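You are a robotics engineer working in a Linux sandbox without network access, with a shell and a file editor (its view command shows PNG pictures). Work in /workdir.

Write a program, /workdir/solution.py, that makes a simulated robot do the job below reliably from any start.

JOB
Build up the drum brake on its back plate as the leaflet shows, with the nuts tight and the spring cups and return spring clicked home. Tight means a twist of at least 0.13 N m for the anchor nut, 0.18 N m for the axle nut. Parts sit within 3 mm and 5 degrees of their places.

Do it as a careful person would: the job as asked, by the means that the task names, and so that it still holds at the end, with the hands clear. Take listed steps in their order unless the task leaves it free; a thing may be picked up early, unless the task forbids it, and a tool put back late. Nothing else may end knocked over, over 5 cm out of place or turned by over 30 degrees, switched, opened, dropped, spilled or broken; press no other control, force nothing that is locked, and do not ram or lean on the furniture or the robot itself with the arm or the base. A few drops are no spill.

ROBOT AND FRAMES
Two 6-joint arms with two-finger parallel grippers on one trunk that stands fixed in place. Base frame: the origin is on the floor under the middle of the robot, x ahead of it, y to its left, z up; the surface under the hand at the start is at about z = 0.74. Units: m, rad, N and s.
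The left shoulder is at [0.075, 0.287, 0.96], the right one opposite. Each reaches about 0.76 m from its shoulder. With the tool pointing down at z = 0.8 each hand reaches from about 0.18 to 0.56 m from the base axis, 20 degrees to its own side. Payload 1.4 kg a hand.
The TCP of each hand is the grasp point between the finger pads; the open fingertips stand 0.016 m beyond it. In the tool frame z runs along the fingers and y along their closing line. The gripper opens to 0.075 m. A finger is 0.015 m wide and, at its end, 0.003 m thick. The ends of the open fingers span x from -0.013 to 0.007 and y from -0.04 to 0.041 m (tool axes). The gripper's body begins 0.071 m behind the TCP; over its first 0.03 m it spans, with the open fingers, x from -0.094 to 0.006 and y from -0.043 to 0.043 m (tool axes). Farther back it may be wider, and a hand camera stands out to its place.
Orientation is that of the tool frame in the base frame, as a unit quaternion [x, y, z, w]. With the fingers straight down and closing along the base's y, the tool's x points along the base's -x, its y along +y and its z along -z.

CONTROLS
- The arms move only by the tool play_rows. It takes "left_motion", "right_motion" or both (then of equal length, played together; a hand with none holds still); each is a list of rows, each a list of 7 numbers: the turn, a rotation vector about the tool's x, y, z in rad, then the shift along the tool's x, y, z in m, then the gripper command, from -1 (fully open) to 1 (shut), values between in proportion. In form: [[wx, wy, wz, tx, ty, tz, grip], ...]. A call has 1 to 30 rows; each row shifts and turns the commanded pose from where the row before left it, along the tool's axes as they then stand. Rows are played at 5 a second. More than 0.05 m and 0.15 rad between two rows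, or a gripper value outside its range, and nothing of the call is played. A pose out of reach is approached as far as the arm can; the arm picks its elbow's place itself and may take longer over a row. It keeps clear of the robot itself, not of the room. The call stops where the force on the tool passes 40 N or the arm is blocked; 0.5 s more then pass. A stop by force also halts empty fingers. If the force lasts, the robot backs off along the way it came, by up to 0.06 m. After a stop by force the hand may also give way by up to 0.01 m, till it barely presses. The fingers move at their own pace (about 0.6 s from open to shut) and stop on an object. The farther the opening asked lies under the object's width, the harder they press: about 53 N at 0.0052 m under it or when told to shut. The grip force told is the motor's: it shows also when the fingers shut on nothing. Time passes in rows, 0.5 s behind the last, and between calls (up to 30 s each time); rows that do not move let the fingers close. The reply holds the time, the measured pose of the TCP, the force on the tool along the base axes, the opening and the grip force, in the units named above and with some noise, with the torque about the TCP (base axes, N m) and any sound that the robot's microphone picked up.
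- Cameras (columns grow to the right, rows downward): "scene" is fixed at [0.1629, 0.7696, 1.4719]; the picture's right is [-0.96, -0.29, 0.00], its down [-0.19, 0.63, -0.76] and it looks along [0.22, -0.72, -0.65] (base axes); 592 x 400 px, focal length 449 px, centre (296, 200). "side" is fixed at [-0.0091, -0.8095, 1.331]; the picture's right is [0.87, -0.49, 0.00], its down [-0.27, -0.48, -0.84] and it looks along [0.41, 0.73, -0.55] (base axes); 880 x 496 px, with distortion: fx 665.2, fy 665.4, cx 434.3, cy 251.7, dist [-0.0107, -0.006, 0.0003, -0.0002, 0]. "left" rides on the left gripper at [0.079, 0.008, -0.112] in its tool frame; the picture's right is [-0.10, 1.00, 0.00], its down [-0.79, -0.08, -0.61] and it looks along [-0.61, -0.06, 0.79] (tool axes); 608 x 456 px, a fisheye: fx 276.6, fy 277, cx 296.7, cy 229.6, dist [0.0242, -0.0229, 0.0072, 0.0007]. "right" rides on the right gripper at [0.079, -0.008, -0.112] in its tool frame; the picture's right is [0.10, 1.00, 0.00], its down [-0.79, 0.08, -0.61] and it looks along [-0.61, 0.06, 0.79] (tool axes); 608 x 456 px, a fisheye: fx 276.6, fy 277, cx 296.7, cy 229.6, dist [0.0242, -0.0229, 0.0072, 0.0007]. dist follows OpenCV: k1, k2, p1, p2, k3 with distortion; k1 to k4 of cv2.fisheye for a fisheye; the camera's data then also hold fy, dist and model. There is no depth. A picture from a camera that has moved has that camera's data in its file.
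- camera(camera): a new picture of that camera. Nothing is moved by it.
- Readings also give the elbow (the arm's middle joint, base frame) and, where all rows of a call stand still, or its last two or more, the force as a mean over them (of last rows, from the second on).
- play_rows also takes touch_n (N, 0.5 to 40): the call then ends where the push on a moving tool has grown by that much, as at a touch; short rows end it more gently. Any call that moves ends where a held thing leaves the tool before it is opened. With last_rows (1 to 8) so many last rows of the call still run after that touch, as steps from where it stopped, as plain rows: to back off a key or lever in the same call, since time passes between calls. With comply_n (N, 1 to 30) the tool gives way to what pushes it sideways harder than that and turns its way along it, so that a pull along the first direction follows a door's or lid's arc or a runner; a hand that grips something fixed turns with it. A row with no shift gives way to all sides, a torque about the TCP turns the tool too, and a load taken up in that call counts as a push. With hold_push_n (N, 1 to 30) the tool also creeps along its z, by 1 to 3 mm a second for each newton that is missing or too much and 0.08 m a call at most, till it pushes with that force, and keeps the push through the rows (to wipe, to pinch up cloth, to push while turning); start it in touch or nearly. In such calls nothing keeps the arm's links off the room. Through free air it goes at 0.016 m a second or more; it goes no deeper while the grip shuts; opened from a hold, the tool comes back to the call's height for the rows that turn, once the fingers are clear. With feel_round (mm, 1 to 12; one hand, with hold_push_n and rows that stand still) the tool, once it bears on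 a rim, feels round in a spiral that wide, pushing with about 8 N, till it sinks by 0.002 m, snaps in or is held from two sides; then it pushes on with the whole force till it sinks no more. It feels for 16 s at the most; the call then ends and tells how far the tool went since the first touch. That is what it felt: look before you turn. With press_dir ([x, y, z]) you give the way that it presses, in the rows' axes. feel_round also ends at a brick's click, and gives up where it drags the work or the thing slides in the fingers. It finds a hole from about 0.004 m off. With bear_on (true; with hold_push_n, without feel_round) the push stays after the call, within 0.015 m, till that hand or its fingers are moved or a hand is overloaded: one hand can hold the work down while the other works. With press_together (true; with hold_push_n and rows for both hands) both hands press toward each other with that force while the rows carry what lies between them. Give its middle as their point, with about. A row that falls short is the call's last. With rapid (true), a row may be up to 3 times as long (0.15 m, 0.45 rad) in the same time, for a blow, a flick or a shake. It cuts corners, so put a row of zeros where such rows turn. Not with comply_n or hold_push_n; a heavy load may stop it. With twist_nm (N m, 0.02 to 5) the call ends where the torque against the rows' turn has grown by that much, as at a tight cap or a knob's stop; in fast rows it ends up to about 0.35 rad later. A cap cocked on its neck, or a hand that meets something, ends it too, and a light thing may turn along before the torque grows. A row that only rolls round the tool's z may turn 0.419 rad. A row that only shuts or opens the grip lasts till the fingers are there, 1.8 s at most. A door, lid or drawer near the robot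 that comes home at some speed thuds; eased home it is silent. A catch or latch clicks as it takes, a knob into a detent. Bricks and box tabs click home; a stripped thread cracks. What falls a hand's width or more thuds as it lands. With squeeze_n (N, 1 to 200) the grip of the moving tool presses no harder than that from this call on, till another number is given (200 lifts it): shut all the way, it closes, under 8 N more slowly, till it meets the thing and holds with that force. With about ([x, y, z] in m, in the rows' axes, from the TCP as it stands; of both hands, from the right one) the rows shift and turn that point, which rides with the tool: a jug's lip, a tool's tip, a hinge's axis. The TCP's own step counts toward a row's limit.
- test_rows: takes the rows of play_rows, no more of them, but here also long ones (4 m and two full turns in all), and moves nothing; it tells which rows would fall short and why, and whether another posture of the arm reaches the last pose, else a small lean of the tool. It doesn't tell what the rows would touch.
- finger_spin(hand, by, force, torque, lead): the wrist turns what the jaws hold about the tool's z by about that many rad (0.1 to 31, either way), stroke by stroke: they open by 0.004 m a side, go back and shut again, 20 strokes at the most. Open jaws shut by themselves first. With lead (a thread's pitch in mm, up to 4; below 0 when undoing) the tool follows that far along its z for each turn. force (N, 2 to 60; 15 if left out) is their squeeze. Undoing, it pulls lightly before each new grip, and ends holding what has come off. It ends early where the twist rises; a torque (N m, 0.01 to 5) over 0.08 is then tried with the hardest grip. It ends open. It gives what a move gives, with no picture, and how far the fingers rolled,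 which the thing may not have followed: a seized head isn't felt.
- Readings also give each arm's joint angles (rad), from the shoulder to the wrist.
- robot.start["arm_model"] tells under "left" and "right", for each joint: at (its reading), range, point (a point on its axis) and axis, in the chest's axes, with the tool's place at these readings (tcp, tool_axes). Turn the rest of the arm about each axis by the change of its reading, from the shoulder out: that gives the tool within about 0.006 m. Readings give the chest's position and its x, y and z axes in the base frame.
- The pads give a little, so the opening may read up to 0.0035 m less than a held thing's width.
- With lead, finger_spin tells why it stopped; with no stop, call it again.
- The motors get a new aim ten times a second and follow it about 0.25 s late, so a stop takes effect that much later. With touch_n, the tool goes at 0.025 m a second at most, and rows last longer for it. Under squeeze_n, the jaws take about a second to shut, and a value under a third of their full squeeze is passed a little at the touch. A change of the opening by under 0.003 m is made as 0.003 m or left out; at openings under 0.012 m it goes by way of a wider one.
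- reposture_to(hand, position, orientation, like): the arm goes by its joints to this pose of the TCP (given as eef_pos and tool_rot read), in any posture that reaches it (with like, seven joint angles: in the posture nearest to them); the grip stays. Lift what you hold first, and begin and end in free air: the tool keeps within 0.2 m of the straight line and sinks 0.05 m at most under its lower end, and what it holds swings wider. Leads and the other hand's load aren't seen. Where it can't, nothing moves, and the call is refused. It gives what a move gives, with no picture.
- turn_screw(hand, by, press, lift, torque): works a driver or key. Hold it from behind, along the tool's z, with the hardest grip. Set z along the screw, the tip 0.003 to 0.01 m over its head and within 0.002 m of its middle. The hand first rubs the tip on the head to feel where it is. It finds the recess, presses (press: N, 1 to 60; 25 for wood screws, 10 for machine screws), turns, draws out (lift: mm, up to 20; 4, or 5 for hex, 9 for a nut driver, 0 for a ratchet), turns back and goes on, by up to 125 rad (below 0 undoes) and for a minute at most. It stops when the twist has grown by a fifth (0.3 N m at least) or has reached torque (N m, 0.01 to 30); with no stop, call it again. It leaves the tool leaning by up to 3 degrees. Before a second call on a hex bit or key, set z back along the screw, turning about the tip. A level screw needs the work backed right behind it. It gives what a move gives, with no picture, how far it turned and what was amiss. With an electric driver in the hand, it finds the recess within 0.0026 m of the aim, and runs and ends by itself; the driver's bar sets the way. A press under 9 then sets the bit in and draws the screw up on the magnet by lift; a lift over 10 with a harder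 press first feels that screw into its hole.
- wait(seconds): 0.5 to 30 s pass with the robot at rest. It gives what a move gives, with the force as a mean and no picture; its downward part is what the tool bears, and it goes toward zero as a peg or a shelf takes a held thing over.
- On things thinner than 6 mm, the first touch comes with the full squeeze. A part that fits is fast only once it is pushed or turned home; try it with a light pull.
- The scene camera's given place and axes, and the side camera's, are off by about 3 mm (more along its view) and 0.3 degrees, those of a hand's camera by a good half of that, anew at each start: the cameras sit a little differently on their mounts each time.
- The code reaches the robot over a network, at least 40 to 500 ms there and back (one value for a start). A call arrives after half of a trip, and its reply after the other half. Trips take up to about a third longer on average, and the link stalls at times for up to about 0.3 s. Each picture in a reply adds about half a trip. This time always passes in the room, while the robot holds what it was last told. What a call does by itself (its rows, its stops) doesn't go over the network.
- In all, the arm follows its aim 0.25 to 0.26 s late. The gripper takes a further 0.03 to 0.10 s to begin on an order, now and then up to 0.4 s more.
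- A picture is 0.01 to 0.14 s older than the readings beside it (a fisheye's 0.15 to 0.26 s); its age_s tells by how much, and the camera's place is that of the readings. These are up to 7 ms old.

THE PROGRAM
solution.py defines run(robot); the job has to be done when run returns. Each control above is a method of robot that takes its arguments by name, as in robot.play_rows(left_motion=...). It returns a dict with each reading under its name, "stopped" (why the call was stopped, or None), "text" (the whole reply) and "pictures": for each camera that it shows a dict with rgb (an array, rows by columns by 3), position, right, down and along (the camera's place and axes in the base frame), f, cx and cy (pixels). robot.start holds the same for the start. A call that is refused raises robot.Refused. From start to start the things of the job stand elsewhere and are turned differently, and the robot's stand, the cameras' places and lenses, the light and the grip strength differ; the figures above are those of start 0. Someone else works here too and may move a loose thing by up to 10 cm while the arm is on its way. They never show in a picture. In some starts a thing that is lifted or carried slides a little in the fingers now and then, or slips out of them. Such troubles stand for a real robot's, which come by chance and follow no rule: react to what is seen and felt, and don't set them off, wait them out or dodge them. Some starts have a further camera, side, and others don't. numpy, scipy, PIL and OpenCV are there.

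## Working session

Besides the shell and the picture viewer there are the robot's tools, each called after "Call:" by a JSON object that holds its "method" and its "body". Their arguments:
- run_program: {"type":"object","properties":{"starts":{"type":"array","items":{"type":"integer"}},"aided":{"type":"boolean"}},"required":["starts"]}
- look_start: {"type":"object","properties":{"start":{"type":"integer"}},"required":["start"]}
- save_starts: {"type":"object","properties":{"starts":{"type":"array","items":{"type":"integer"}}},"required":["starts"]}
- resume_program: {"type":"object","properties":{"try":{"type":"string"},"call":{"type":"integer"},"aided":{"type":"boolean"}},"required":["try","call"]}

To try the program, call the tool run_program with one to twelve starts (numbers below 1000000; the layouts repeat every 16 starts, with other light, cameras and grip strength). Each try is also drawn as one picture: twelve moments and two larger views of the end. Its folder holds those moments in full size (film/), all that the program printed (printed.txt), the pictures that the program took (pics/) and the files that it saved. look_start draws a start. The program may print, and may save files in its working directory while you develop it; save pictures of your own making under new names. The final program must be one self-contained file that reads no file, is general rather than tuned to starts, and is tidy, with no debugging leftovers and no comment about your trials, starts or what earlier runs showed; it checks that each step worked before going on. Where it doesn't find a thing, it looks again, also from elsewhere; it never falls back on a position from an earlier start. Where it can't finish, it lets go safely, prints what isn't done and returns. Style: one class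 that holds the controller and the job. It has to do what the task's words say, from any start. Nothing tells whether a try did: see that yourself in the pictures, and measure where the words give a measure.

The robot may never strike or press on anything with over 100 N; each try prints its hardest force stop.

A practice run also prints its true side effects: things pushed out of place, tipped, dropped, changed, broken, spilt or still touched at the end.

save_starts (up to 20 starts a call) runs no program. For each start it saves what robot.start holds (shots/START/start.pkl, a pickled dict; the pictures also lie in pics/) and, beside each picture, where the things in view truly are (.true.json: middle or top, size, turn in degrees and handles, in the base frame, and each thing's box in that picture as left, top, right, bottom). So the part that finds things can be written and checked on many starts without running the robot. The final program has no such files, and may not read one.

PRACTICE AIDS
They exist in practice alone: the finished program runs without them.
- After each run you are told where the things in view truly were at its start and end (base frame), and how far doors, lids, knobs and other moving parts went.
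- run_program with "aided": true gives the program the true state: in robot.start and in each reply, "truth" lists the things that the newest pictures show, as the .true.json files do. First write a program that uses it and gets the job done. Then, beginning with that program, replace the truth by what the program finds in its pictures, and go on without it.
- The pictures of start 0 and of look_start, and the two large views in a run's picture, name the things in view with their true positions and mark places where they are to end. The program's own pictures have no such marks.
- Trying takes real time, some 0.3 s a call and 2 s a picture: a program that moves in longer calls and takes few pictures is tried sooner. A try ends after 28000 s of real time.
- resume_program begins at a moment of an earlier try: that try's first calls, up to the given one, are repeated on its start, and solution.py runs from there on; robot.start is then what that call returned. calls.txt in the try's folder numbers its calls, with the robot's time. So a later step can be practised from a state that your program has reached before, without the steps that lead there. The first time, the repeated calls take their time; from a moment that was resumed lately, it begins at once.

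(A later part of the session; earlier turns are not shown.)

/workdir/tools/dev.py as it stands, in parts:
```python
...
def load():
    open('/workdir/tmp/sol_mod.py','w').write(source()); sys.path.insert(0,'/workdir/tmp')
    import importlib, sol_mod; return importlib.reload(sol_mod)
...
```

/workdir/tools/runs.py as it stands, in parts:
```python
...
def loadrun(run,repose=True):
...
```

```bash
cd /workdir; cat src/20_vision.py src/30_arm.py
```

```text
    # ------------------------------------------------------------------ pictures

    @staticmethod
    def lens_project(lens, points):
        """Pixels of points that are given in a camera's frame."""
        x, y, z = np.moveaxis(points, -1, 0)
        k = lens.dist
        if lens.fisheye:
            r = np.hypot(x, y) + 1e-12
            angle = np.arctan2(r, z)
            s = np.minimum(angle * angle, 2.5)
            gain = angle * (1 + s * (k[0] + s * (k[1] + s * (k[2] + s * k[3])))) / r
            u, v = x * gain, y * gain
        else:
            a, b = x / np.maximum(z, 1e-3), y / np.maximum(z, 1e-3)
            s = np.minimum(a * a + b * b, 1.0)
            gain = 1 + s * (k[0] + s * (k[1] + s * k[4]))
            u = a * gain + 2 * k[2] * a * b + k[3] * (s + 2 * a * a)
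            v = b * gain + k[2] * (s + 2 * b * b) + 2 * k[3] * a * b
        return np.stack([lens.fx * u + lens.cx, lens.fy * v + lens.cy], -1)

    def project(self, view, points):
        return self.lens_project(view.lens, self.carry(self.inverse(view.pose), points))

    def make_view(self, picture):
        """A picture with its lens, its given pose and its fields of edge strength and direction."""
        lens = Record(fx=picture["f"], fy=picture.get("fy", picture["f"]), cx=picture["cx"], cy=picture["cy"],
                      dist=np.r_[picture.get("dist", []), np.zeros(5)], fisheye=picture.get("model") == "fisheye")
        left, _, right = np.linalg.svd(np.array([picture["right"], picture["down"], picture["along"]], float).T)
        rgb = np.ascontiguousarray(picture["rgb"][..., :3], np.uint8)
        free = np.zeros(rgb.shape[:2], np.uint8)
        free[3:-3, 3:-3] = 1
        if lens.fisheye:
            rows, columns = np.indices(free.shape)
            free[np.hypot((columns - lens.cx) / lens.fx, (rows - lens.cy) / lens.fy) > 1.06] = 0
        return Record(rgb=rgb, lens=lens, pose=self.frame(picture["position"], left @ right), free=free, fields=None)

    @staticmethod
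    def edge_fields(view):
        """Per pixel: colour structure tensor and slope of the light; edge direction (angle doubled) times clarity."""
        if view.fields is None:
            rgb = view.rgb.astype(np.float32)
            light, tone = (cv2.GaussianBlur(image, (0, 0), 0.6) for image in ((rgb / 255) ** 2.2, np.sqrt(rgb + 12) * 20))
            slope = np.sqrt((cv2.Scharr(light, -1, 1, 0) ** 2 + cv2.Scharr(light, -1, 0, 1) ** 2).sum(2))
            gx, gy = cv2.Scharr(tone, -1, 1, 0) / 32, cv2.Scharr(tone, -1, 0, 1) / 32
            xx, yy, xy = (gx * gx).mean(2), (gy * gy).mean(2), (gx * gy).mean(2)
            tensor = np.dstack([xx + yy, xx - yy, 2 * xy, slope])
            crest = (slope / (cv2.dilate(slope, np.ones((3, 3))) + 1e-6)) ** 2
            clarity = crest * view.free / (tensor[..., 0] + EDGE_FLOOR ** 2)
            view.fields = Record(tensor=tensor, direction=tensor[..., 1:3] * clarity[..., None])
        return view.fields

    @staticmethod
    def sample(image, pixels, mode=cv2.INTER_LINEAR):
        flat = pixels.reshape(-1, 2).astype(np.float32)
        padded = np.zeros((len(flat) // 512 + 1, 512, 2), np.float32)
        padded.reshape(-1, 2)[:len(flat)] = flat
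        values = cv2.remap(image, padded, None, mode).reshape(-1, *image.shape[2:])
        return values[:len(flat)].reshape(pixels.shape[:-1] + image.shape[2:])

    def visible_edges(self, view, bodies, others=()):
        """The edge points of the bodies that the view should show, with their pixels and normals."""
        eye = view.pose[:3, 3]
        contours = [self.contour(body, eye) for body in bodies]
        points, directions, twins, segments = (np.concatenate(column) for column in zip(*contours))
        pixels = self.project(view, points)
        keep = np.flatnonzero(self.sample(view.free, pixels, cv2.INTER_NEAREST))
        keep = keep[~self.hidden([*bodies, *others], points[keep], eye)]
        along = self.project(view, points[keep] + directions[keep] * 0.1 * MM) - pixels[keep]
        length = np.linalg.norm(along, axis=1) + 1e-9
        normals = np.c_[along[:, 1], -along[:, 0]] / length[:, None]
        apart = np.abs(((self.project(view, points[keep] + twins[keep]) - pixels[keep]) * normals).sum(1))
        distinct = np.where(twins[keep].any(1), np.clip((apart - 2) / 4, 0, 0.7), 1)
        return Record(points=points[keep], pixels=pixels[keep], segments=segments[keep], normals=normals,
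                      weights=np.minimum(length * 6, 1) * distinct)

    def edge_support(self, view, edges, shifts=((0, 0),), blur=0.0):
        """How well the picture bears out each edge point (-1 to 1), for each shift in pixels."""
        field = self.edge_fields(view).direction
        if blur:
            field = cv2.GaussianBlur(field, (0, 0), blur)
        values = self.sample(field, edges.pixels + np.asarray(shifts, float)[:, None])
        nx, ny = edges.normals.T
        return values[..., 0] * (nx * nx - ny * ny) + values[..., 1] * 2 * nx * ny

    def edge_offsets(self, view, edges, reach):
        """For each edge point the way along its normal to the likeliest edge in the picture, and its worth."""
        steps = np.arange(-np.ceil(2 * reach + 1), np.ceil(2 * reach + 1) + 0.1, 0.5)
        pixels = edges.pixels[:, None] + edges.normals[:, None] * steps[:, None]
        tensor = self.sample(self.edge_fields(view).tensor, pixels, cv2.INTER_CUBIC)
        nx, ny = edges.normals.T[..., None]
        aligned = tensor[..., 1] * (nx * nx - ny * ny) + tensor[..., 2] * 2 * nx * ny
        before, here, after = tensor[:, :-2, 3], tensor[:, 1:-1, 3], tensor[:, 2:, 3]
        worth = (np.maximum(aligned, 0) / (np.abs(tensor[..., 0]) + EDGE_FLOOR ** 2))[:, 1:-1] ** 2
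        worth *= (here >= before) & (here > after) & (self.sample(view.free, pixels[:, 1:-1], cv2.INTER_NEAREST) > 0)
        best = np.argmax(worth * np.abs(tensor[:, 1:-1, 0]) ** 0.15 * np.exp(-0.5 * (steps[1:-1] / reach) ** 2), axis=1)
        pick = np.arange(len(best)), best
        bend = np.minimum(before[pick] - 2 * here[pick] + after[pick], -1e-9)
        fine = np.clip(0.25 * (before[pick] - after[pick]) / bend, -0.25, 0.25)
        return steps[1:-1][best] + fine, worth[pick] * edges.weights

    def edge_slopes(self, view, edges, pivot):
        """How each edge point moves along its normal as the bodies shift and turn in the pivot's axes."""
        gradient = np.stack([((self.project(view, edges.points + axis * 1e-5) - edges.pixels) * edges.normals).sum(1)
                             for axis in pivot[:3, :3].T], 1) / 1e-5
        return np.c_[gradient, np.cross(self.carry(self.inverse(pivot), edges.points), gradient)]

    def fit(self, bodies, views, pivot, spread, reaches=(3, 2, 1.2, 0.8), others=(), start=np.zeros(6)):
        """The rigid move of the bodies, about the pivot and within its spread, that best fits the views."""
        prior = np.diag(1 / np.maximum(spread, 1e-6) ** 2)
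        state, back = np.array(start, float), self.inverse(pivot)
        for reach in (*reaches, None):
            moved_pivot = pivot @ self.frame(state[:3], state[3:])
            move = moved_pivot @ back
            moved = [Record(shape=body.shape, pose=move @ body.pose) for body in bodies]
            edges = [self.visible_edges(view, moved, others) for view in views]
            if reach is None:
                break
            offsets, worth = np.hstack([self.edge_offsets(*pair, reach) for pair in zip(views, edges)])
            axes = self.frame(moved_pivot[:3, 3], pivot[:3, :3])
            slopes = np.vstack([self.edge_slopes(*pair, axes) for pair in zip(views, edges)])
            step = np.zeros(6)
            for scale in (reach, reach * 0.6, reach * 0.45):
                weights = worth / (1 + ((offsets - slopes @ step) / scale) ** 2) ** 2 / EDGE_NOISE ** 2
                information = slopes.T @ (slopes * weights[:, None])
                step = np.linalg.solve(information + prior, slopes.T @ (weights * offsets) - prior @ state)
            state = state + step
        support = np.concatenate([self.edge_support(*pair)[0] for pair in zip(views, edges)])
        weights = np.concatenate([edge.weights for edge in edges])
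        return Record(move=move, state=state, information=information, amount=weights.sum(),
                      score=support @ weights / (weights.sum() + 5))

    def best_shifts(self, view, edges, span, count=1):
        """The shifts in pixels, within a span, at which the edges match the picture best."""
        step = max(1.0, span / 14)
        line = np.arange(-span, span + 0.1, step)
        shifts = np.stack(np.meshgrid(line, line), -1)
        scores = (self.edge_support(view, edges, shifts.reshape(-1, 2), 0.7 * step) @ edges.weights).reshape(len(line), -1)
        peaks = np.argwhere(scores >= cv2.dilate(scores, np.ones((3, 3))))
        peaks = sorted(map(tuple, peaks), key=lambda peak: -scores[peak])[:count]
        return [(scores[peak], shifts[peak]) for peak in peaks]

    # ------------------------------------------------------------------ the arms

    @staticmethod
    def spin(axis, angles):
        """Rotation matrices about one coordinate axis."""
        i, j = (axis + 1) % 3, (axis + 2) % 3
        turn = np.zeros(np.shape(angles) + (3, 3))
        turn[..., axis, axis] = 1
        turn[..., i, i] = turn[..., j, j] = np.cos(angles)
        turn[..., j, i] = np.sin(angles)
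        turn[..., i, j] = -np.sin(angles)
        return turn

    @staticmethod
    def frames(positions, turns):
        poses = np.zeros(np.broadcast_shapes(np.shape(positions)[:-1], turns.shape[:-2]) + (4, 4))
        poses[..., :3, :3], poses[..., :3, 3], poses[..., 3, 3] = turns, positions, 1
        return poses

    def tool_turn(self, heading, tilt):
        """The tool's axes with the fingers leaning from straight down toward a heading, and closing level."""
        return self.spin(2, heading) @ self.spin(1, -np.asarray(tilt)) @ DOWN

    def chain(self, hand, joints):
        """The tool's pose, the elbow and the two wrist points for joint angles."""
        q = np.moveaxis(joints, -1, 0)
        yaw = self.spin(2, hand.side * q[0])
        forearm = yaw @ self.spin(1, q[1] + q[2] - np.pi / 2)
        wrist = yaw @ self.spin(1, q[1] + q[2] + q[3] - np.pi)
        elbow = hand.shoulder + yaw @ [0.02, 0, 0] + yaw @ self.spin(1, q[1]) @ [0, 0, 0.264]
        pitch_point = elbow + forearm @ [0.245, 0, 0.06]
        roll_point = pitch_point + wrist @ [0, 0, -0.074]
        turn = wrist @ self.spin(0, hand.side * (np.pi / 2 - q[4])) @ self.spin(2, -hand.side * q[5]) @ DOWN
        return self.frames(roll_point + turn @ WRIST_TO_TCP, turn), elbow, pitch_point, roll_point

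    def forward(self, hand, joints):
        return self.chain(hand, joints)[0]

    def solve(self, hand, poses):
        """Joint angles for tool poses; a pose out of reach gives a stretched arm, which is past a limit."""
        wrist = poses[..., :3, 3] - poses[..., :3, :3] @ WRIST_TO_TCP - hand.shoulder
        yaw = np.arctan2(wrist[..., 1], wrist[..., 0])
        rest = self.spin(2, -yaw) @ poses[..., :3, :3] @ DOWN
        pitch = np.arctan2(rest[..., 0, 2], rest[..., 2, 2])
        lean = -np.arcsin(np.clip(rest[..., 1, 2], -1, 1))
        roll = np.arctan2(rest[..., 1, 0], rest[..., 1, 1])
        out = np.hypot(wrist[..., 0], wrist[..., 1]) - 0.02 + 0.074 * np.sin(pitch)
        up = wrist[..., 2] + 0.074 * np.cos(pitch)
        upper, fore = 0.264, np.hypot(0.245, 0.06)
        bend = np.arccos(np.clip((out ** 2 + up ** 2 - upper ** 2 - fore ** 2) / (2 * upper * fore), -1, 1))
        lift = np.arctan2(out, up) - np.arctan2(fore * np.sin(bend), upper + fore * np.cos(bend))
        elbow = bend + np.arctan2(0.06, 0.245)
        return np.stack([hand.side * yaw, lift, elbow, pitch - lift - elbow + np.pi, np.pi / 2 - hand.side * lean,
                         -hand.side * roll], -1)

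    @staticmethod
    def slack(joints):
        """How far, in rad, joint angles stay inside their limits."""
        return np.minimum(joints - JOINT_LOW, JOINT_HIGH - joints).min(-1)

    @staticmethod
    def joint_error(model, joints, lag=0.0):
        """True minus read joint angles: offset, a share that grows with the angle, and backlash."""
        return model[:6] + model[6:12] * (joints - JOINT_MIDDLE) + model[12:18] * lag

    def true_joints(self, hand):
        return hand.joints + self.joint_error(hand.model, hand.joints, hand.lag) + hand.local

    def tool_pose(self, hand):
        return self.forward(hand, self.true_joints(hand))

    def aim_for(self, hand, joints):
        """The readings at which the arm truly has these joint angles."""
        return joints - self.joint_error(hand.model, joints - hand.model[:6]) - hand.local

    def make_hand(self, name):
        mount = self.frame(CAMERA_MOUNT[name][:3], CAMERA_MOUNT[name][3:])
        return Record(name=name, side=SIDE[name], shoulder=np.array([0.06, -0.3 * SIDE[name], 0.96]), given_mount=mount,
                      mount=mount, model=np.zeros(18), local=np.zeros(6), joints=None, command=None, lag=np.zeros(6),
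                      opening=FULL_OPENING, width=FULL_OPENING, held=None, grip=None)

    def take_reply(self, reply, lost=()):
        """Keeps the readings of a reply; the hands in lost no longer know their commanded pose."""
        self.reply = reply
        for hand in self.hands:
            pose = self.frame(reply[hand.name + "_eef_pos"], Rotation.from_quat(reply[hand.name + "_tool_rot"]).as_matrix())
            hand.joints, hand.width = self.solve(hand, pose), reply[hand.name + "_grip_width"]
            if hand.command is None or any(hand is other for other in lost):
                hand.command = hand.joints
            hand.lag = np.clip((hand.command - hand.joints) / PLAY, -1, 1)

    def play(self, *tracks, **options):
        """Plays (hand, commanded joint angles per row) tracks together; tells whether they ran to their end."""
        count = max(len(path) for _, path in tracks)
        for first in range(0, count, 30):
            motions = {}
            for hand, path in tracks:
                path = np.array([hand.command] + [path[min(i, len(path) - 1)] for i in range(first, min(first + 30, count))])
                poses = self.forward(hand, path)
                steps = [self.twist(self.inverse(a) @ b) for a, b in zip(poses, poses[1:])]
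                grip = 1 - 2 * hand.opening / FULL_OPENING
                motions[hand.name + "_motion"] = [np.r_[step[3:], step[:3], grip].round(7).tolist() for step in steps]
                hand.command = path[-1]
            reply = self.robot.play_rows(**motions, **options)
            self.take_reply(reply, [hand for hand, _ in tracks] if reply["stopped"] else ())
            if reply["stopped"]:
                self.note("stopped", reply["stopped"])  #dev
                return False
        return True

    def spaced(self, hand, corners, pace=1.0):
        """Rows along straight joint moves through the corners, at a share of the top pace."""
        dense = np.vstack([corners[:1]] + [np.linspace(a, b, 21)[1:] for a, b in zip(corners, corners[1:])])
        poses = self.forward(hand, dense)
        shifts = np.linalg.norm(np.diff(poses[:, :3, 3], axis=0), axis=1) / 0.042
        turns = np.linalg.norm(np.diff(poses[:, :3, :3], axis=0), axis=(1, 2)) / np.sqrt(2) / 0.125
        bends = np.abs(np.diff(dense, axis=0)).max(1) / 0.16
        way = np.r_[0, np.cumsum(np.maximum.reduce([shifts, turns, bends]) / pace + 1e-9)]
        marks = np.linspace(0, way[-1], int(np.ceil(way[-1])) + 1)[1:]
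        return np.stack([np.interp(marks, way, column) for column in dense.T], 1)

    @staticmethod
    def shaken(rows, first, last):
        """The rows with a dither on top, whose size (in dead bands) goes from first to last, and a plain row to end."""
        beats = np.arange(len(rows)) // 2
        size = np.linspace(first, last, beats[-1] + 1)[beats] * (-1.0) ** beats
        return np.vstack([rows + size[:, None] * DITHER, rows[-1:]])

    def settle(self, hand, pose, lead=None, size=1.35, beats=7):
        """Goes to a pose in free air and shakes the friction out of the joints."""
        goal = self.aim_for(hand, self.solve(hand, pose))
        lead = self.spaced(hand, [hand.command, goal], 0.5) if lead is None else lead
        if self.play((hand, np.vstack([lead, self.shaken(np.tile(goal, (2 * beats, 1)), size, 0.5)]))):
            self.note("settle", hand.name, (hand.joints - goal) / DEG, (self.tool_pose(hand) - pose)[:3, 3] / MM)  #dev
            hand.command = goal + 0.7 * (hand.joints - goal)
            hand.lag = (hand.command - hand.joints) / PLAY

    def set_opening(self, hand, opening, **options):
        hand.opening = float(np.clip(opening, 0, FULL_OPENING))
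        self.play((hand, [hand.command]), **options)

    def finger_balls(self, opening):
        """Balls (x, y, z, radius) in the tool frame that fill the fingers."""
        balls = []
        for z in (14.5, 11.5, 8, 4, -1, -7, -14, -23, -34, -46, -57):
            low, high, thick = (np.interp(-z, -FINGER[:, 0], FINGER[:, k]) for k in (1, 2, 3))
            for x in np.linspace(low + thick / 2, high - thick / 2, int((high - low) / (thick * 0.7 + 1)) + 1):
                balls += [(x, side * (opening / MM + thick) / 2, z, thick / 2) for side in (1, -1)]
        return np.array(balls) * MM

    def look(self, hand):
        """A picture from a hand's camera, with the pose that the arm's model gives it and the gripper masked out."""
        view = self.make_view(self.robot.camera(camera=hand.name)["pictures"][hand.name])
        view.hand, view.joints, view.lag, view.width = hand, hand.joints, hand.lag, hand.width
        view.pose = self.tool_pose(hand) @ hand.mount
        view.lit = view.free.copy()
        self.mask_gripper(view)
        self.keep(view)  #dev
        return view

    def mask_gripper(self, view):
        back = self.inverse(view.hand.mount)
        corners = np.array([[(x, y, z) for x in (low, high) for y in (-0.5, thick)] for z, low, high, thick in FINGER]) * MM
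        pieces = [(corners[k:k + 2].reshape(-1, 3) + [0, view.width / 2, 0]) * [1, side, 1]
                  for k in range(len(FINGER) - 1) for side in (1, -1)]
        grid = np.meshgrid(np.linspace(-0.095, 0.012, 5), np.linspace(-0.05, 0.05, 7), (-0.06, -0.2))
        mask = np.zeros_like(view.lit)
        for piece in (*pieces, np.stack(grid, -1).reshape(-1, 3)):
            pixels = self.lens_project(view.lens, self.carry(back, piece))
            cv2.fillPoly(mask, [cv2.convexHull(np.round(pixels).astype(np.int32))], 1)
        view.free, view.fields = view.lit & (1 - cv2.dilate(mask, np.ones((5, 5)))), None
```

```bash
cd /workdir; cat src/40_calib.py src/50_move.py
```

```text
    # ------------------------------------------------------------------ calibration

    def calibrate_mount(self, hand, views):
        """Finds where the camera sits from the outlines of the open fingers."""
        lines = [(np.array(line) + [0, FULL_OPENING / 2 / MM, 0]) * [1, side, 1] for line in FINGER_LINES for side in (1, -1)]
        fingers = Record(shape=self.wires(*lines), pose=np.eye(4))
        bare = [Record(rgb=view.rgb, lens=view.lens, pose=hand.given_mount, free=view.lit, fields=None) for view in views]
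        found = self.fit([fingers], bare, np.eye(4), np.r_[np.full(3, 2 * MM), np.zeros(3)], (5, 3, 2, 1.2, 1))
        self.note("mount", hand.name, found.state[:3] / MM, found.score)  #dev
        if found.score > 0.3:
            hand.mount = self.inverse(found.move) @ hand.given_mount

    def search_plane(self, view, shape, pose, offsets, span):
        """Moves a shape over a level plane, by each offset and then a span of pixels; gives the best fit."""
        trials = []
        for offset in offsets:
            body = Record(shape=shape, pose=self.frame((*offset[:2], 0)) @ pose @ self.frame(turn=(0, 0, offset[2])))
            edges = self.visible_edges(view, [body])
            if len(edges.points) > 20:
                score, shift = self.best_shifts(view, edges, span)[0]
                axes = self.frame(body.pose[:3, 3])
                body.pose[:2, 3] += np.linalg.lstsq(self.edge_slopes(view, edges, axes)[:, :2], edges.normals @ shift)[0]
                trials.append((score, body))
        fits = []
        for _, body in sorted(trials, key=lambda trial: -trial[0])[:4]:
            found = self.fit([body], [view], self.frame(body.pose[:3, 3]), np.array([0.01, 0.01, 0.001, 0, 0, 0.02]), (4, 3, 2, 1.2))
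            fits.append((found.score * found.amount, found.move @ body.pose))
        return max(fits, key=lambda entry: entry[0], default=(0, pose))

    def find_plate(self):
        """Places the back plate roughly from the fixed camera."""
        view = self.make_view(self.robot.camera(camera="scene")["pictures"]["scene"])
        offsets = [(x, y, 0) for x in np.arange(0.3, 0.76, 0.05) for y in np.arange(-0.25, 0.26, 0.05)]
        score, self.plate.pose = self.search_plane(view, self.plate.shape, self.frame((0, 0, TABLE_GUESS + PLATE_HEIGHT)), offsets, 16)
        self.plate.pose[:3, :3] = np.eye(3)
        self.plate_guess = self.plate.pose[:3, 3].copy()
        self.note("plate", score, self.plate_guess)  #dev

    def sight_plate(self, view, span=0, others=()):
        """Fits a view's pose to the plate and what is mounted on it; a good fit is kept for the arm's model."""
        bodies = [self.plate, *self.mounted]
        edges = self.visible_edges(view, bodies, others)
        if edges.weights.sum() < 120:
            return None
        pose, starts = view.pose, [np.zeros(6)]
        if span:
            peaks = []
            for roll in np.arange(-(span // 15), span // 15 + 1) * 2.5 * DEG:
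                view.pose = pose @ self.frame(turn=(0, 0, -roll))
                for score, shift in self.best_shifts(view, self.visible_edges(view, bodies, others), span, 3):
                    peaks.append((score, np.r_[0, 0, 0, -shift[1] / view.lens.fy, shift[0] / view.lens.fx, roll]))
            view.pose, starts = pose, [start for _, start in sorted(peaks, key=lambda peak: -peak[0])[:1 + span // 8]]
        spread = np.repeat([2 * MM + span * 0.15 * MM, (0.4 + span * 0.08) * DEG], 3)
        reaches = (6, 4, 3, 2, 1.2, 0.8) if span else (2.5, 1.5, 1, 0.8)
        found = max((self.fit(bodies, [view], pose, spread, reaches, others, start) for start in starts), key=lambda fit: fit.score)
        self.note("sight", view.hand.name, found.score, found.amount, found.state[:3] / MM, found.state[3:] / DEG)  #dev
        if found.score < 0.28:
            return None
        scatter = np.linalg.inv(found.information + np.eye(6)) + np.diag(np.repeat([0.4 * MM, 0.08 * DEG], 3) ** 2)
        return Record(hand=view.hand, joints=view.joints, lag=view.lag, information=found.information, score=found.score,
                      camera=self.inverse(self.plate.pose) @ self.inverse(found.move) @ pose,
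                      whiten=np.linalg.cholesky(np.linalg.inv(scatter)).T)

    def calibrate_arms(self, sightings, free_plate):
        """Fits both arms' joint errors, and if asked the plate's place, to sightings of the plate."""
        arm_mean = np.r_[np.zeros(6), 0, 0.8, -0.5, 0, 0, 0, np.full(6, -0.17)] * DEG
        arm_spread = np.r_[np.full(6, 3.0), 0.2, 0.5, 0.5, 0.4, 0.4, 0.2, np.full(6, 0.08)] * DEG
        now = np.r_[self.plate.pose[:3, 3], self.twist(self.plate.pose)[5]]
        mean = np.r_[arm_mean, arm_mean, np.r_[self.plate_guess, 0] if free_plate else now]
        spread = np.r_[arm_spread, arm_spread, np.array([0.008, 0.008, 0.002, 0.05]) * (1 if free_plate else 1e-4)]

        def misfits(scaled):
            values = mean + scaled * spread
            plate, rows = self.frame(values[36:39], (0, 0, values[39])), []
            for hand, model in zip(self.hands, values[:36].reshape(2, 18)):
                own = [sighting for sighting in sightings if sighting.hand is hand]
                if own:
                    joints, lag = np.array([s.joints for s in own]), np.array([s.lag for s in own])
                    cameras = self.forward(hand, joints + self.joint_error(model, joints, lag)) @ hand.mount
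                    gaps = np.linalg.inv(plate @ np.array([s.camera for s in own])) @ cameras
                    gaps = np.c_[gaps[:, :3, 3], Rotation.from_matrix(gaps[:, :3, :3]).as_rotvec()]
                    rows.append(np.einsum("nij,nj->ni", np.array([s.whiten for s in own]), gaps))
            return np.vstack(rows).ravel()

        scaled = (np.r_[self.hands[0].model, self.hands[1].model, now] - mean) / spread
        for _ in range(3):
            misfit = misfits(scaled)
            slopes = np.array([misfits(scaled + step) - misfit for step in np.eye(len(scaled)) * 1e-4]).T / 1e-4
            weights = np.ones(len(misfit))
            for _ in range(6):
                step = -np.linalg.solve(slopes.T @ (slopes * weights[:, None]) + np.eye(len(scaled)),
                                        slopes.T @ (weights * misfit) + scaled)
                weights = np.repeat(1 / (1 + ((misfit + slopes @ step).reshape(-1, 6) ** 2).sum(1) / 20), 6)
            scaled = scaled + step
        values = mean + scaled * spread
        self.hands[0].model, self.hands[1].model = values[:36].reshape(2, 18)
        self.plate.pose = self.frame(values[36:39], (0, 0, values[39]))
        self.note("calibrated", len(sightings), np.median(20 / weights - 20), values[36:], values[:6] / DEG, values[18:24] / DEG)  #dev

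    def repose(self, view):
        """Gives an earlier view the pose that the arm's present model gives it."""
        hand = view.hand
        view.pose = self.forward(hand, view.joints + self.joint_error(hand.model, view.joints, view.lag)) @ hand.mount

    def calibrate(self, views):
        """Calibrates both arms from views, the one with most of the plate in it first."""
        for view in views:
            self.repose(view)
        views = sorted(views, key=lambda view: -self.visible_edges(view, [self.plate]).weights.sum())
        for spans in ((60, 30, 20, 12), (8,)):
            sightings = []
            for view in views:
                self.repose(view)
                known = sum(sighting.hand is view.hand for sighting in sightings)
                sighting = self.sight_plate(view, spans[min(known, len(spans) - 1)])
                view.fields = None
                if sighting:
                    sightings.append(sighting)
                    if len(spans) > 1:
                        self.calibrate_arms(sightings, True)
            if sightings:
                self.calibrate_arms(sightings, True)
        self.sightings = sightings
        for view in views:
            self.repose(view)

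    # ------------------------------------------------------------------ moving clear of things

    def table_height(self):
        return self.plate.pose[2, 3] - PLATE_HEIGHT

    def obstacles(self, *but):
        fixed = [Record(shape=self.shapes[kind], pose=self.plate.pose) for kind in ("stand", "leaflet")]
        return [body for body in (self.plate, *fixed, *self.boards, *self.mounted, *self.loose)
                if not any(body is other for other in but)]

    def arm_balls(self, hand, joints, opening, load=None):
        """Balls that fill a hand, its forearm and what it holds: centres per posture, radii, and which are fingers."""
        fingers = self.finger_balls(opening)
        body = [(x, y, -0.082, 0.017) for x in np.linspace(-0.081, -0.007, 5) for y in (-0.033, -0.011, 0.011, 0.033)]
        body += [(-0.044, 0, z, 0.034) for z in (-0.11, -0.14, -0.17)]
        body += [(x, 0, -0.121, 0.008) for x in np.linspace(-0.005, 0.065, 6)]
        body += [(0.085, -0.008 * hand.side, -0.119, 0.02)]
        balls = np.vstack([fingers, body] + ([] if load is None else [load]))
        pose, elbow, pitch_point, roll_point = self.chain(hand, joints)
        centres = balls[:, :3] @ np.swapaxes(pose[..., :3, :3], -1, -2) + pose[..., None, :3, 3]
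        outward = pitch_point - hand.shoulder
        across = np.cross(UP, outward) / np.linalg.norm(outward[..., :2], axis=-1, keepdims=True)
        motor = roll_point + np.cross(across, roll_point - pitch_point)
        links = np.stack([motor, pitch_point] + [elbow + (pitch_point - elbow) * share for share in (0, 0.25, 0.5, 0.75)], -2)
        radii = np.r_[balls[:, 3], 0.045, np.full(5, 0.055)]
        return np.concatenate([centres, links], -2), radii, np.arange(len(radii)) < len(fingers)

    def gaps(self, hand, joints, opening, bodies, load=None, limit=0.03):
        """Per posture and ball, the room left to the table, the bodies, the trunk and the other arm."""
        centres, radii, fingers = self.arm_balls(hand, joints, opening, load)
        room = np.empty(centres.shape[:-1])
        for group, largest in ((radii <= 0.02, 0.02), (radii > 0.02, 0.055)):
            room[..., group] = self.distance(bodies, centres[..., group, :], limit + largest)
        room = np.minimum(room, centres[..., 2] - self.table_height())
        room = np.minimum(room, np.hypot(np.maximum(centres[..., 0] - 0.07, 0), np.maximum(np.abs(centres[..., 1]) - 0.12, 0)))
        other = self.other(hand)
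        theirs, their_radii, _ = self.arm_balls(other, self.true_joints(other), other.opening)
        large = their_radii > 0.006
        if np.linalg.norm(centres[..., -6:, None, :] - theirs[-6:], axis=-1).min() < 0.45:
            for centre, radius in zip(theirs[large], their_radii[large]):
                room = np.minimum(room, np.linalg.norm(centres - centre, axis=-1) - radius - 0.02)
        return np.minimum(room - radii, limit), fingers

    def other(self, hand):
        return self.hands[hand is self.hands[0]]

    def load_balls(self, hand):
        """Small balls along the outlines of what the hand holds, in the tool frame."""
        if hand.held is None:
            return None
        shape = hand.held.shape
        every = slice(None, None, max(1, len(shape.ends) // 40))
        points = np.vstack([np.c_[shape.ends[every], shape.spans[every, level]] for level in (0, 1)])
        return np.c_[self.carry(hand.grip, points), np.zeros(len(points))]

    def raised(self, hand, pose, rise):
        """Joint angles along a way up from a pose that draws back toward the shoulder where reach runs out."""
        back = (hand.shoulder - pose[:3, 3]) * [1, 1, 0]
        steps = np.arange(0, 0.2, 0.004)[:, None] * back / np.linalg.norm(back)
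        way = []
        for height in np.linspace(0, rise, int(rise / 0.02) + 2):
            joints = self.solve(hand, self.frames(pose[:3, 3] + UP * height + steps, pose[:3, :3]))
            way.append(joints[np.argmax(np.minimum(self.slack(joints), 0.1)) if height else 0])
        return np.array(way)

    def route(self, hand, pose):
        """Rows of true joint angles to a pose: up, across and down, as low as leaves room."""
        start, bodies, load = self.tool_pose(hand), self.obstacles(), self.load_balls(hand)
        best = None
        for level in (0, *np.arange(0.84, 1.05, 0.03)):
            up, down = (self.raised(hand, end, max(level - end[2, 3], 0)) for end in (start, pose))
            across = np.linspace(up[-1], down[-1], 25)
            room = self.gaps(hand, np.vstack([up, across, down[::-1]]), hand.opening, bodies, load)[0].min(1)
            ends = np.r_[room[:len(up)] - min(room[0] - 0.003, 0.012), room[-len(down):] - min(room[-1] - 0.003, 0.012)]
            travelled = np.linalg.norm(np.diff(self.forward(hand, across)[:, :3], axis=0) * [0.1, 0.1, 0.1, 1], axis=(1, 2)).sum()
            merit = min(room[len(up):-len(down)].min() - min(0.025, 0.004 + 0.3 * travelled), ends.min())
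            if best is None or merit > best[0] + 0.001:
                best = merit, up, down
            if merit >= 0:
                break
        merit, up, down = best
        self.note("route", hand.name, merit / MM, level)  #dev
        legs = [(up, 0.45), (np.array([up[-1], down[-1]]), 1.0), (down[::-1], 0.45)]
        rows = [self.spaced(hand, corners, pace) for corners, pace in legs if np.abs(corners[0] - corners[-1]).max() > 1e-4]
        return np.vstack([*rows, down[:1]])

    def led(self, hand, rows):
        """Commands for rows of true joint angles, each joint led by its dead band in the way that it moves."""
        aims = self.aim_for(hand, rows)
        speed = np.diff(np.vstack([hand.joints, aims]), axis=0)
        lead, leads = np.clip((hand.command - hand.joints) / PLAY, -1, 1), []
        for step in speed:
            lead = np.clip(lead + step / (0.3 * DEG), -0.9, 0.9)
            leads.append(lead * PLAY)
        return self.within_row_limits(hand, aims + leads)

    def within_row_limits(self, hand, rows):
        """The rows, with more put between those that lie too far apart."""
        rows = np.vstack([hand.command, rows])
        poses = self.forward(hand, rows)
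        shifts = np.linalg.norm(np.diff(poses[:, :3, 3], axis=0), axis=1) / 0.048
        turns = np.linalg.norm(np.diff(poses[:, :3, :3], axis=0), axis=(1, 2)) / np.sqrt(2) / 0.143
        counts = np.maximum(shifts, turns).astype(int) + 1
        return np.vstack([np.linspace(a, b, count + 1)[1:] for a, b, count in zip(rows, rows[1:], counts)])

    def travel(self, hand, pose, exact=True):
        """Goes to a pose by a free way; exactly, or within a few millimetres."""
        hand.local = np.zeros(6)
        rows = self.led(hand, self.route(hand, pose))
        if exact:
            self.settle(hand, pose, rows)
        else:
            self.play((hand, np.vstack([rows, rows[-1:], rows[-1:]])))

    def stance(self, hand, x, out, z, heading, tilt):
        """A tool pose given for either hand alike: out and heading count toward the hand's own side."""
        return self.frame((x, -hand.side * out, z), self.tool_turn(-hand.side * heading * DEG, tilt * DEG))

    def move_both(self, poses):
        """Moves both hands at once, high over the table."""
        tracks = []
        for hand, pose in zip(self.hands, poses):
            hand.local = np.zeros(6)
            rows = self.led(hand, self.spaced(hand, np.array([self.true_joints(hand), self.solve(hand, pose)])))
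            tracks.append((hand, np.vstack([rows] + [rows[-1:]] * 3)))
        self.play(*tracks)

    def park(self, hand):
        pose = self.stance(hand, *PARKED)
        if np.linalg.norm(self.tool_pose(hand)[:3, 3] - pose[:3, 3]) > 0.04:
            self.travel(hand, pose, exact=False)

    def survey(self):
        """Pictures of the whole table from both hands, which keep apart by going round in opposite senses."""
        views = []
        for number, stances in enumerate(zip(SURVEY, SURVEY[::-1])):
            for hand in self.hands:
                hand.opening = FULL_OPENING if number < 3 else 0.0
            self.move_both([self.stance(hand, *stance) for hand, stance in zip(self.hands, stances)])
            views += [self.look(hand) for hand in self.hands]
        return views

    def get_bearings(self):
        """Finds the plate and calibrates the cameras and arms; gives the views of the table."""
        self.move_both([self.stance(hand, *PARKED) for hand in self.hands])
        self.find_plate()
        views = self.survey()
        for hand in self.hands:
            self.calibrate_mount(hand, [view for view in views if view.hand is hand and view.width > FULL_OPENING - MM])
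        for view in views:
            self.mask_gripper(view)
        self.calibrate(views)
        self.move_both([self.stance(hand, *PARKED) for hand in self.hands])
        for hand in self.hands:
            views += self.circle_plate(hand)
            self.park(hand)
        self.calibrate_arms(self.sightings, True)
        for view in views:
            self.repose(view)
        return views

    def circle_plate(self, hand):
        """Close views of the plate from several sides."""
        centre, views = self.plate.pose[:3, 3], []
        bearing = np.arctan2(*(centre - hand.shoulder)[1::-1])
        for turn, tilt in ((-50, 20), (0, 40), (0, 5), (50, 20)):
            heading = bearing + turn * DEG
            backs = np.arange(0.0, 0.2, 0.01)[:, None] * [np.cos(bearing), np.sin(bearing), 0]
            poses = self.frames(centre + UP * 0.135 - backs, self.tool_turn(heading, tilt * DEG))
            reachable = np.flatnonzero(self.slack(self.solve(hand, poses)) > 0.12)
            if len(reachable):
                self.travel(hand, poses[reachable[0]])
                views.append(self.look(hand))
                sighting = self.sight_plate(views[-1], 10)
                views[-1].fields = None
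                self.sightings += [sighting] if sighting else []
        return views
```

```bash
cd /workdir; cat tools/build.py tools/harness.py tools/dev.py tools/runs.py exp/survey.py tmp/t8.py; cat tools/fake.py
```

```text
import sys,re; sys.path.insert(0,'/workdir/tools')
from dev import source
s=source()
if len(sys.argv)>1: s+=open('/workdir/tools/harness.py').read()+open(sys.argv[1]).read()
else: s=''.join(l for l in s.splitlines(True) if not l.rstrip().endswith('#dev'))
compile(s,'solution.py','exec'); open('/workdir/solution.py','w').write(s); print(len(s.splitlines()),'lines')


# ---------------------------------------------------------------- development harness
import pickle, time, os, sys, traceback
cv2.setNumThreads(1)
def fmt(a):
    if isinstance(a,(float,np.floating)): return '%.3g'%a if abs(a)<100 else '%.0f'%a
    if isinstance(a,np.ndarray): return '['+' '.join('%.4g'%round(x,4) if np.abs(a).max()<1 and a.size!=6 else '%.2f'%x for x in a.ravel())+']'
    return str(a)
class Proxy:
    def __init__(s,r,job,first=0): s.r=r; s.n=first; s.job=job; s.start=r.start; s.Refused=r.Refused; s.truth=r.start.get('truth'); s.txt=open('replies.txt','w')
    def __getattr__(s,k):
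        def f(**kw):
            out=getattr(s.r,k)(**kw); s.n+=1; s.truth=out.get('truth') or s.truth
            if k!='camera':
                s.txt.write('#%d %s %s\n%s\n'%(s.n,k,{a:(len(b) if isinstance(b,list) and len(b)!=3 else b) for a,b in kw.items()},'\n'.join(l for l in out['text'].split('\n') if not l.startswith(('left_','right_','chest','truth'))))); s.txt.flush()
            return out
        return f
class Dev(BrakeBuilder):
    def __init__(s,robot):
        s.logf=open('log.txt','w'); s.t0=time.time(); s.kept=[]; BrakeBuilder.__init__(s,Proxy(robot,s))
    def note(s,*a): s.logf.write('%d %.0f %.0f '%(s.robot.n,s.reply['time_s'],time.time()-s.t0)+' '.join(map(fmt,a))+'\n'); s.logf.flush()
    def keep(s,v):
        v.n=s.robot.n; h=v.hand
        s.kept.append(dict(n=v.n,hand=h.name,joints=v.joints,lag=v.lag,width=v.width,pose=v.pose.copy(),tag=getattr(s,'tag',None),held=h.held and h.held.kind,grip=h.grip,truth=s.robot.truth,mounted=[(b.kind,b.pose.copy()) for b in s.mounted]))
    def dump(s):
        pickle.dump(dict(kept=s.kept,plate=s.plate.pose,hands={h.name:(h.model,h.mount) for h in s.hands},sightings=[{**vars(x),'hand':x.hand.name} for x in s.sightings]),open('state.pkl','wb'))
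    def things(s):
        t=s.robot.truth; return t['things'] if isinstance(t,dict) else t
def run(robot):
    job=Dev(robot)
    try: experiment(job)
    except Exception: job.note(traceback.format_exc()); print(traceback.format_exc()[-400:])
    job.note('end',job.reply['time_s'],time.process_time()); job.dump()
import sys,glob,os,pickle,json
sys.path.insert(0,'/workdir/tools')
import numpy as np, cv2
from montage import montage
np.set_printoptions(precision=3,suppress=True,linewidth=200)
def source():
    fs=sorted(glob.glob('/workdir/src/[0-9]*.py')); return ''.join(open(f).read() for f in fs)
def load():
    open('/workdir/tmp/sol_mod.py','w').write(source()); sys.path.insert(0,'/workdir/tmp')
    import importlib, sol_mod; return importlib.reload(sol_mod)
def pic(path):
    c=json.load(open(path.replace('.png','.json'))); c['rgb']=cv2.imread(path)[:,:,::-1].copy(); return c
def overlay(J,view,bodies,others=(),s=3,crop=None,gamma=0.8,size=None):
    e=J.visible_edges(view,bodies,others)
    if crop is None:
        if len(e.pixels)==0: crop=(0,0,608,300)
        elif size: c=((e.pixels.min(0)+e.pixels.max(0))/2).astype(int); crop=(max(0,c[0]-size//2),max(0,c[1]-size//2),max(0,c[0]-size//2)+size,max(0,c[1]-size//2)+size)
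        else: a=np.maximum(e.pixels.min(0)-10,0).astype(int); b=(e.pixels.max(0)+10).astype(int); crop=(*a,*b)
    im=view.rgb[crop[1]:crop[3],crop[0]:crop[2],::-1]; im=(255*(im/255.)**gamma).astype(np.uint8)
    im=cv2.resize(im,None,fx=s,fy=s,interpolation=cv2.INTER_CUBIC)
    if len(e.pixels):
        sup=J.edge_support(view,e)[0]
        for p,k in zip(e.pixels,sup):
            q=((p-crop[:2]+0.5)*s-0.5); cv2.circle(im,tuple(np.round(q*16).astype(int)),12,(0,255,0) if k>0.4 else (0,0,255),-1,cv2.LINE_AA,4)
    return im
import sys; sys.path.insert(0,'/workdir/tools')
from dev import *
M=load(); R=M.Record; MM=1e-3; DEG=np.pi/180
class Stub:
    def __init__(s): s.start=pickle.load(open('/workdir/shots/0/start.pkl','rb'))
class Job(M.BrakeBuilder):
    def note(s,*a):
        if s.verbose: print(*[np.round(x,3) if isinstance(x,(float,np.ndarray,np.floating)) else x for x in a])
    def keep(s,v): pass
    verbose=False
_sh=None
def loadrun(run,repose=True):
    global _sh
    if _sh is not None: Job.make_shapes=lambda s:_sh
    J=Job(Stub()); _sh=J.shapes; st=pickle.load(open(run+'/state.pkl','rb')); J.plate.pose=st['plate']; J.plate_guess=st['plate'][:3,3].copy(); H={h.name:h for h in J.hands}
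    for n,h in H.items(): h.model,h.mount=st['hands'][n]
    J.sightings=[R(**{**x,'hand':H[x['hand']]}) for x in st['sightings']]
    V=[]; T={}
    for k in st['kept']:
        f=glob.glob(run+'/pics/%03d_%s.png'%(k['n'],k['hand']))
        if not f: print('missing',k['n']); continue
        v=J.make_view(pic(f[0])); v.__dict__.update(k); v.hand=H[k['hand']]; v.lit=v.free.copy(); J.mask_gripper(v); v.f=f[0]
        if repose: J.repose(v)
        V.append(v); t=k['truth']
        for t in (t['things'] if isinstance(t,dict) else t or []): T[t['name'],tuple(t['centre'])]=t
    return J,V,list(T.values())
def zoom(J,v,c,half,px=300,gamma=0.8):
    # perspective crop looking at point c, up = world z
    d=c-v.pose[:3,3]; d/=np.linalg.norm(d); r=np.cross(d,[0,0,1]); r/=np.linalg.norm(r); u=np.cross(d,r); a=np.linspace(-half,half,px); A,B=np.meshgrid(a,a)
    im=J.sample(v.rgb,J.project(v,c+A[...,None]*r+B[...,None]*u),cv2.INTER_CUBIC)[:,:,::-1]
    return (255*(im/255.)**gamma).astype(np.uint8)
def experiment(s):
    print(os.path.exists('/workdir/NOTES.md'),os.cpu_count())
    s.robot.camera(camera='scene'); T=list(s.things())
    if 'side' in s.robot.start['pictures']: s.robot.camera(camera='side'); T+=[t for t in s.things() if not any(t['centre']==u['centre'] for u in T)]
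    s.tag='survey'; s.get_bearings(); s.dump()
    for t in T: s.loose.append(Record(kind=t['name'],shape=s.shape(s.tube(max(t['size'][:2])*1e3,-t['size'][2]*500,t['size'][2]*500)),pose=s.frame(t['centre'])))
    for hand in s.hands:
        hand.opening=0.04
        own=sorted([t for t in T if (t['centre'][1]>0)==(hand.name=='left')],key=lambda t:t['centre'][0])
        for t in own:
            c=np.array(t['centre']); bearing=np.arctan2(*(c-hand.shoulder)[1::-1]); s.tag=t['name']
            big='shoe' in t['name']
            for turn in ((-.7,.7) if big or 'camsh' in t['name'] or 'hub' in t['name'] else (0,)):
              for tilt in np.arange(10,46,5)*DEG:
                Rm=s.tool_turn(bearing+turn,tilt); P=s.frame(c-Rm@([.05,0,.07] if big else [.025,0,.05]),Rm); q=s.solve(hand,P)
                if s.slack(q)>.12 and s.gaps(hand,q,.04,s.obstacles())[0].min()>.008:
                    s.travel(hand,P,exact=turn==0); s.look(hand); break
        s.park(hand)
import sys; sys.path.insert(0,'/workdir/tools')
from runs import *
ims=[]
for s in(2,12,13):
    J,V,T=loadrun('runs/009_start%d'%s)
    for v in V:
        if v.tag in('survey',) or 'shoe' in v.tag or 'blue' in v.tag and s!=2 or ('link' in v.tag or 'washer' in v.tag or 'hub' in v.tag) and s!=12 or 'anchor bush' in v.tag and s!=2 or 'roller' in v.tag and s!=12: continue
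        P=v.pose@J.inverse(v.hand.mount); c=J.carry(P,[.05,0,.07] if 0 else [.025,0,.05]); t=min(T,key=lambda t:np.linalg.norm(t['centre']-c))
        ims.append(zoom(J,v,c,max(t['size'])*.55+.012,240))
montage(ims[:32],'tmp/m.png',8); print(len(ims))
# kinematic stand-in robot that checks row limits; pictures come from a saved start
import sys; sys.path.insert(0,'/workdir/tools')
from dev import *; import base
class Fake:
    class Refused(Exception): pass
    def __init__(s,n):
        s.start=pickle.load(open('/workdir/shots/%d/start.pkl'%n,'rb')); s.t=0; s.n=n
        s.P={h:[np.array(s.start[h+'_eef_pos']),base.Rot.from_quat(s.start[h+'_tool_rot']).as_matrix(),.075] for h in('left','right')}
    def play_rows(s,**kw):
        for h in s.P:
            rows=kw.get(h+'_motion',[]); assert len(rows)<=30
            for r in rows:
                r=np.array(r); assert np.linalg.norm(r[:3])<.15 and np.linalg.norm(r[3:6])<.05,r
                p,R,_=s.P[h]; s.P[h]=[p+R@r[3:6],R@base.Rot.from_rotvec(r[:3]).as_matrix(),(1-r[6])/2*.075]; assert base.ik(h,*s.P[h][:2]) is not None,s.P[h]
        s.t+=max(len(kw.get(h+'_motion',[])) for h in s.P)*.2+.8
        out=dict(stopped=None,text='',time_s=s.t)
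        for h,(p,R,w) in s.P.items(): out.update({h+'_eef_pos':p,h+'_tool_rot':base.Rot.from_matrix(R).as_quat(),h+'_grip_width':w,h+'_contact_force':[0,0,0]})
        return out
    def camera(s,camera): return dict(pictures=s.start['pictures'],truth=json.load(open('/workdir/shots/%d/pics/000_%s.true.json'%(s.n,camera))))
if __name__=='__main__':
    g={}; exec(open('/workdir/solution.py').read(),g); os.makedirs('/workdir/tmp/fake',exist_ok=True); os.chdir('/workdir/tmp/fake')
    g['Dev'].sight_plate=lambda *a,**k:None; g['Dev'].calibrate_arms=lambda *a:None
    g['run'](Fake(int(sys.argv[1])))
```

```bash
cd /workdir; head -20 runs/009_start2/calls.txt | cut -c1-200; python - <<'E'
import pickle
st=pickle.load(open('runs/009_start2/state.pkl','rb'))
print([(k['n'],k['hand'][0]) for k in st['kept']])
E
ls runs/009_start2/pics/*.png | sed 's/.*\///' | tr '\n' ' '
```

```text
1 0.3 s camera
2 0.9 s camera
3 3.7 s play_rows
4 4.0 s camera
5 10.8 s play_rows
6 11.1 s camera
7 11.6 s camera
8 14.1 s play_rows
9 14.7 s camera
10 15.2 s camera
11 17.8 s play_rows
12 18.1 s camera
13 18.6 s camera
14 21.0 s play_rows
15 21.3 s camera
16 21.8 s camera
17 24.6 s play_rows
18 24.9 s camera
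19 25.4 s camera
20 28.2 s play_rows
[(6, 'l'), (7, 'r'), (9, 'l'), (10, 'r'), (12, 'l'), (13, 'r'), (15, 'l'), (16, 'r'), (18, 'l'), (19, 'r'), (21, 'l'), (22, 'r'), (24, 'l'), (25, 'r'), (27, 'l'), (28, 'r'), (30, 'l'), (31, 'r'), (35, 'l'), (37, 'l'), (39, 'l'), (41, 'l'), (44, 'r'), (47, 'r'), (49, 'r'), (51, 'r'), (54, 'l'), (56, 'l'), (58, 'l'), (60, 'l'), (62, 'l'), (64, 'l'), (66, 'l'), (68, 'l'), (70, 'l'), (72, 'l'), (75, 'r'), (77, 'r'), (79, 'r'), (81, 'r'), (83, 'r'), (85, 'r'), (87, 'r'), (89, 'r'), (91, 'r')]
000_left.png 000_right.png 000_scene.png 000_side.png 001_scene.png 002_side.png 004_scene.png 007_left.png 008_right.png 010_left.png 011_right.png 014_left.png 015_right.png 017_left.png 018_right.png 021_left.png 022_right.png 024_left.png 025_right.png 028_left.png 029_right.png 031_left.png 032_right.png 035_left.png 036_right.png 042_left.png 045_left.png 048_left.png 051_left.png 055_right.png 059_right.png 062_right.png 065_right.png 069_left.png 071_left.png 074_left.png 077_left.png 079_left.png 082_left.png 084_left.png 087_left.png 089_left.png 092_left.png 096_right.png 098_right.png 101_right.png 103_right.png 106_right.png 108_right.png 110_right.png 113_right.png 115_right.png 
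```

```bash
cd /workdir; export OMP_NUM_THREADS=1 OPENBLAS_NUM_THREADS=1
python - <<'E'
s=open('tools/runs.py').read()
s=s.replace("""    for k in st['kept']:
        f=glob.glob(run+'/pics/%03d_%s.png'%(k['n'],k['hand']))
        if not f: print('missing',k['n']); continue
""","""    F=sorted([f for f in glob.glob(run+'/pics/*.png') if f.endswith(('left.png','right.png')) and not os.path.basename(f).startswith('000')],key=lambda f:int(os.path.basename(f).split('_')[0]))
    for k,f in zip(st['kept'],F[len(F)-len(st['kept']):] if tail else F):
        assert k['hand'] in f; f=[f]
        if only and not only(k): continue
""").replace("def loadrun(run,repose=True):","def loadrun(run,repose=True,only=None,tail=False):")
open('tools/runs.py','w').write(s)
E
python tmp/t8.py
```

```text
26
```

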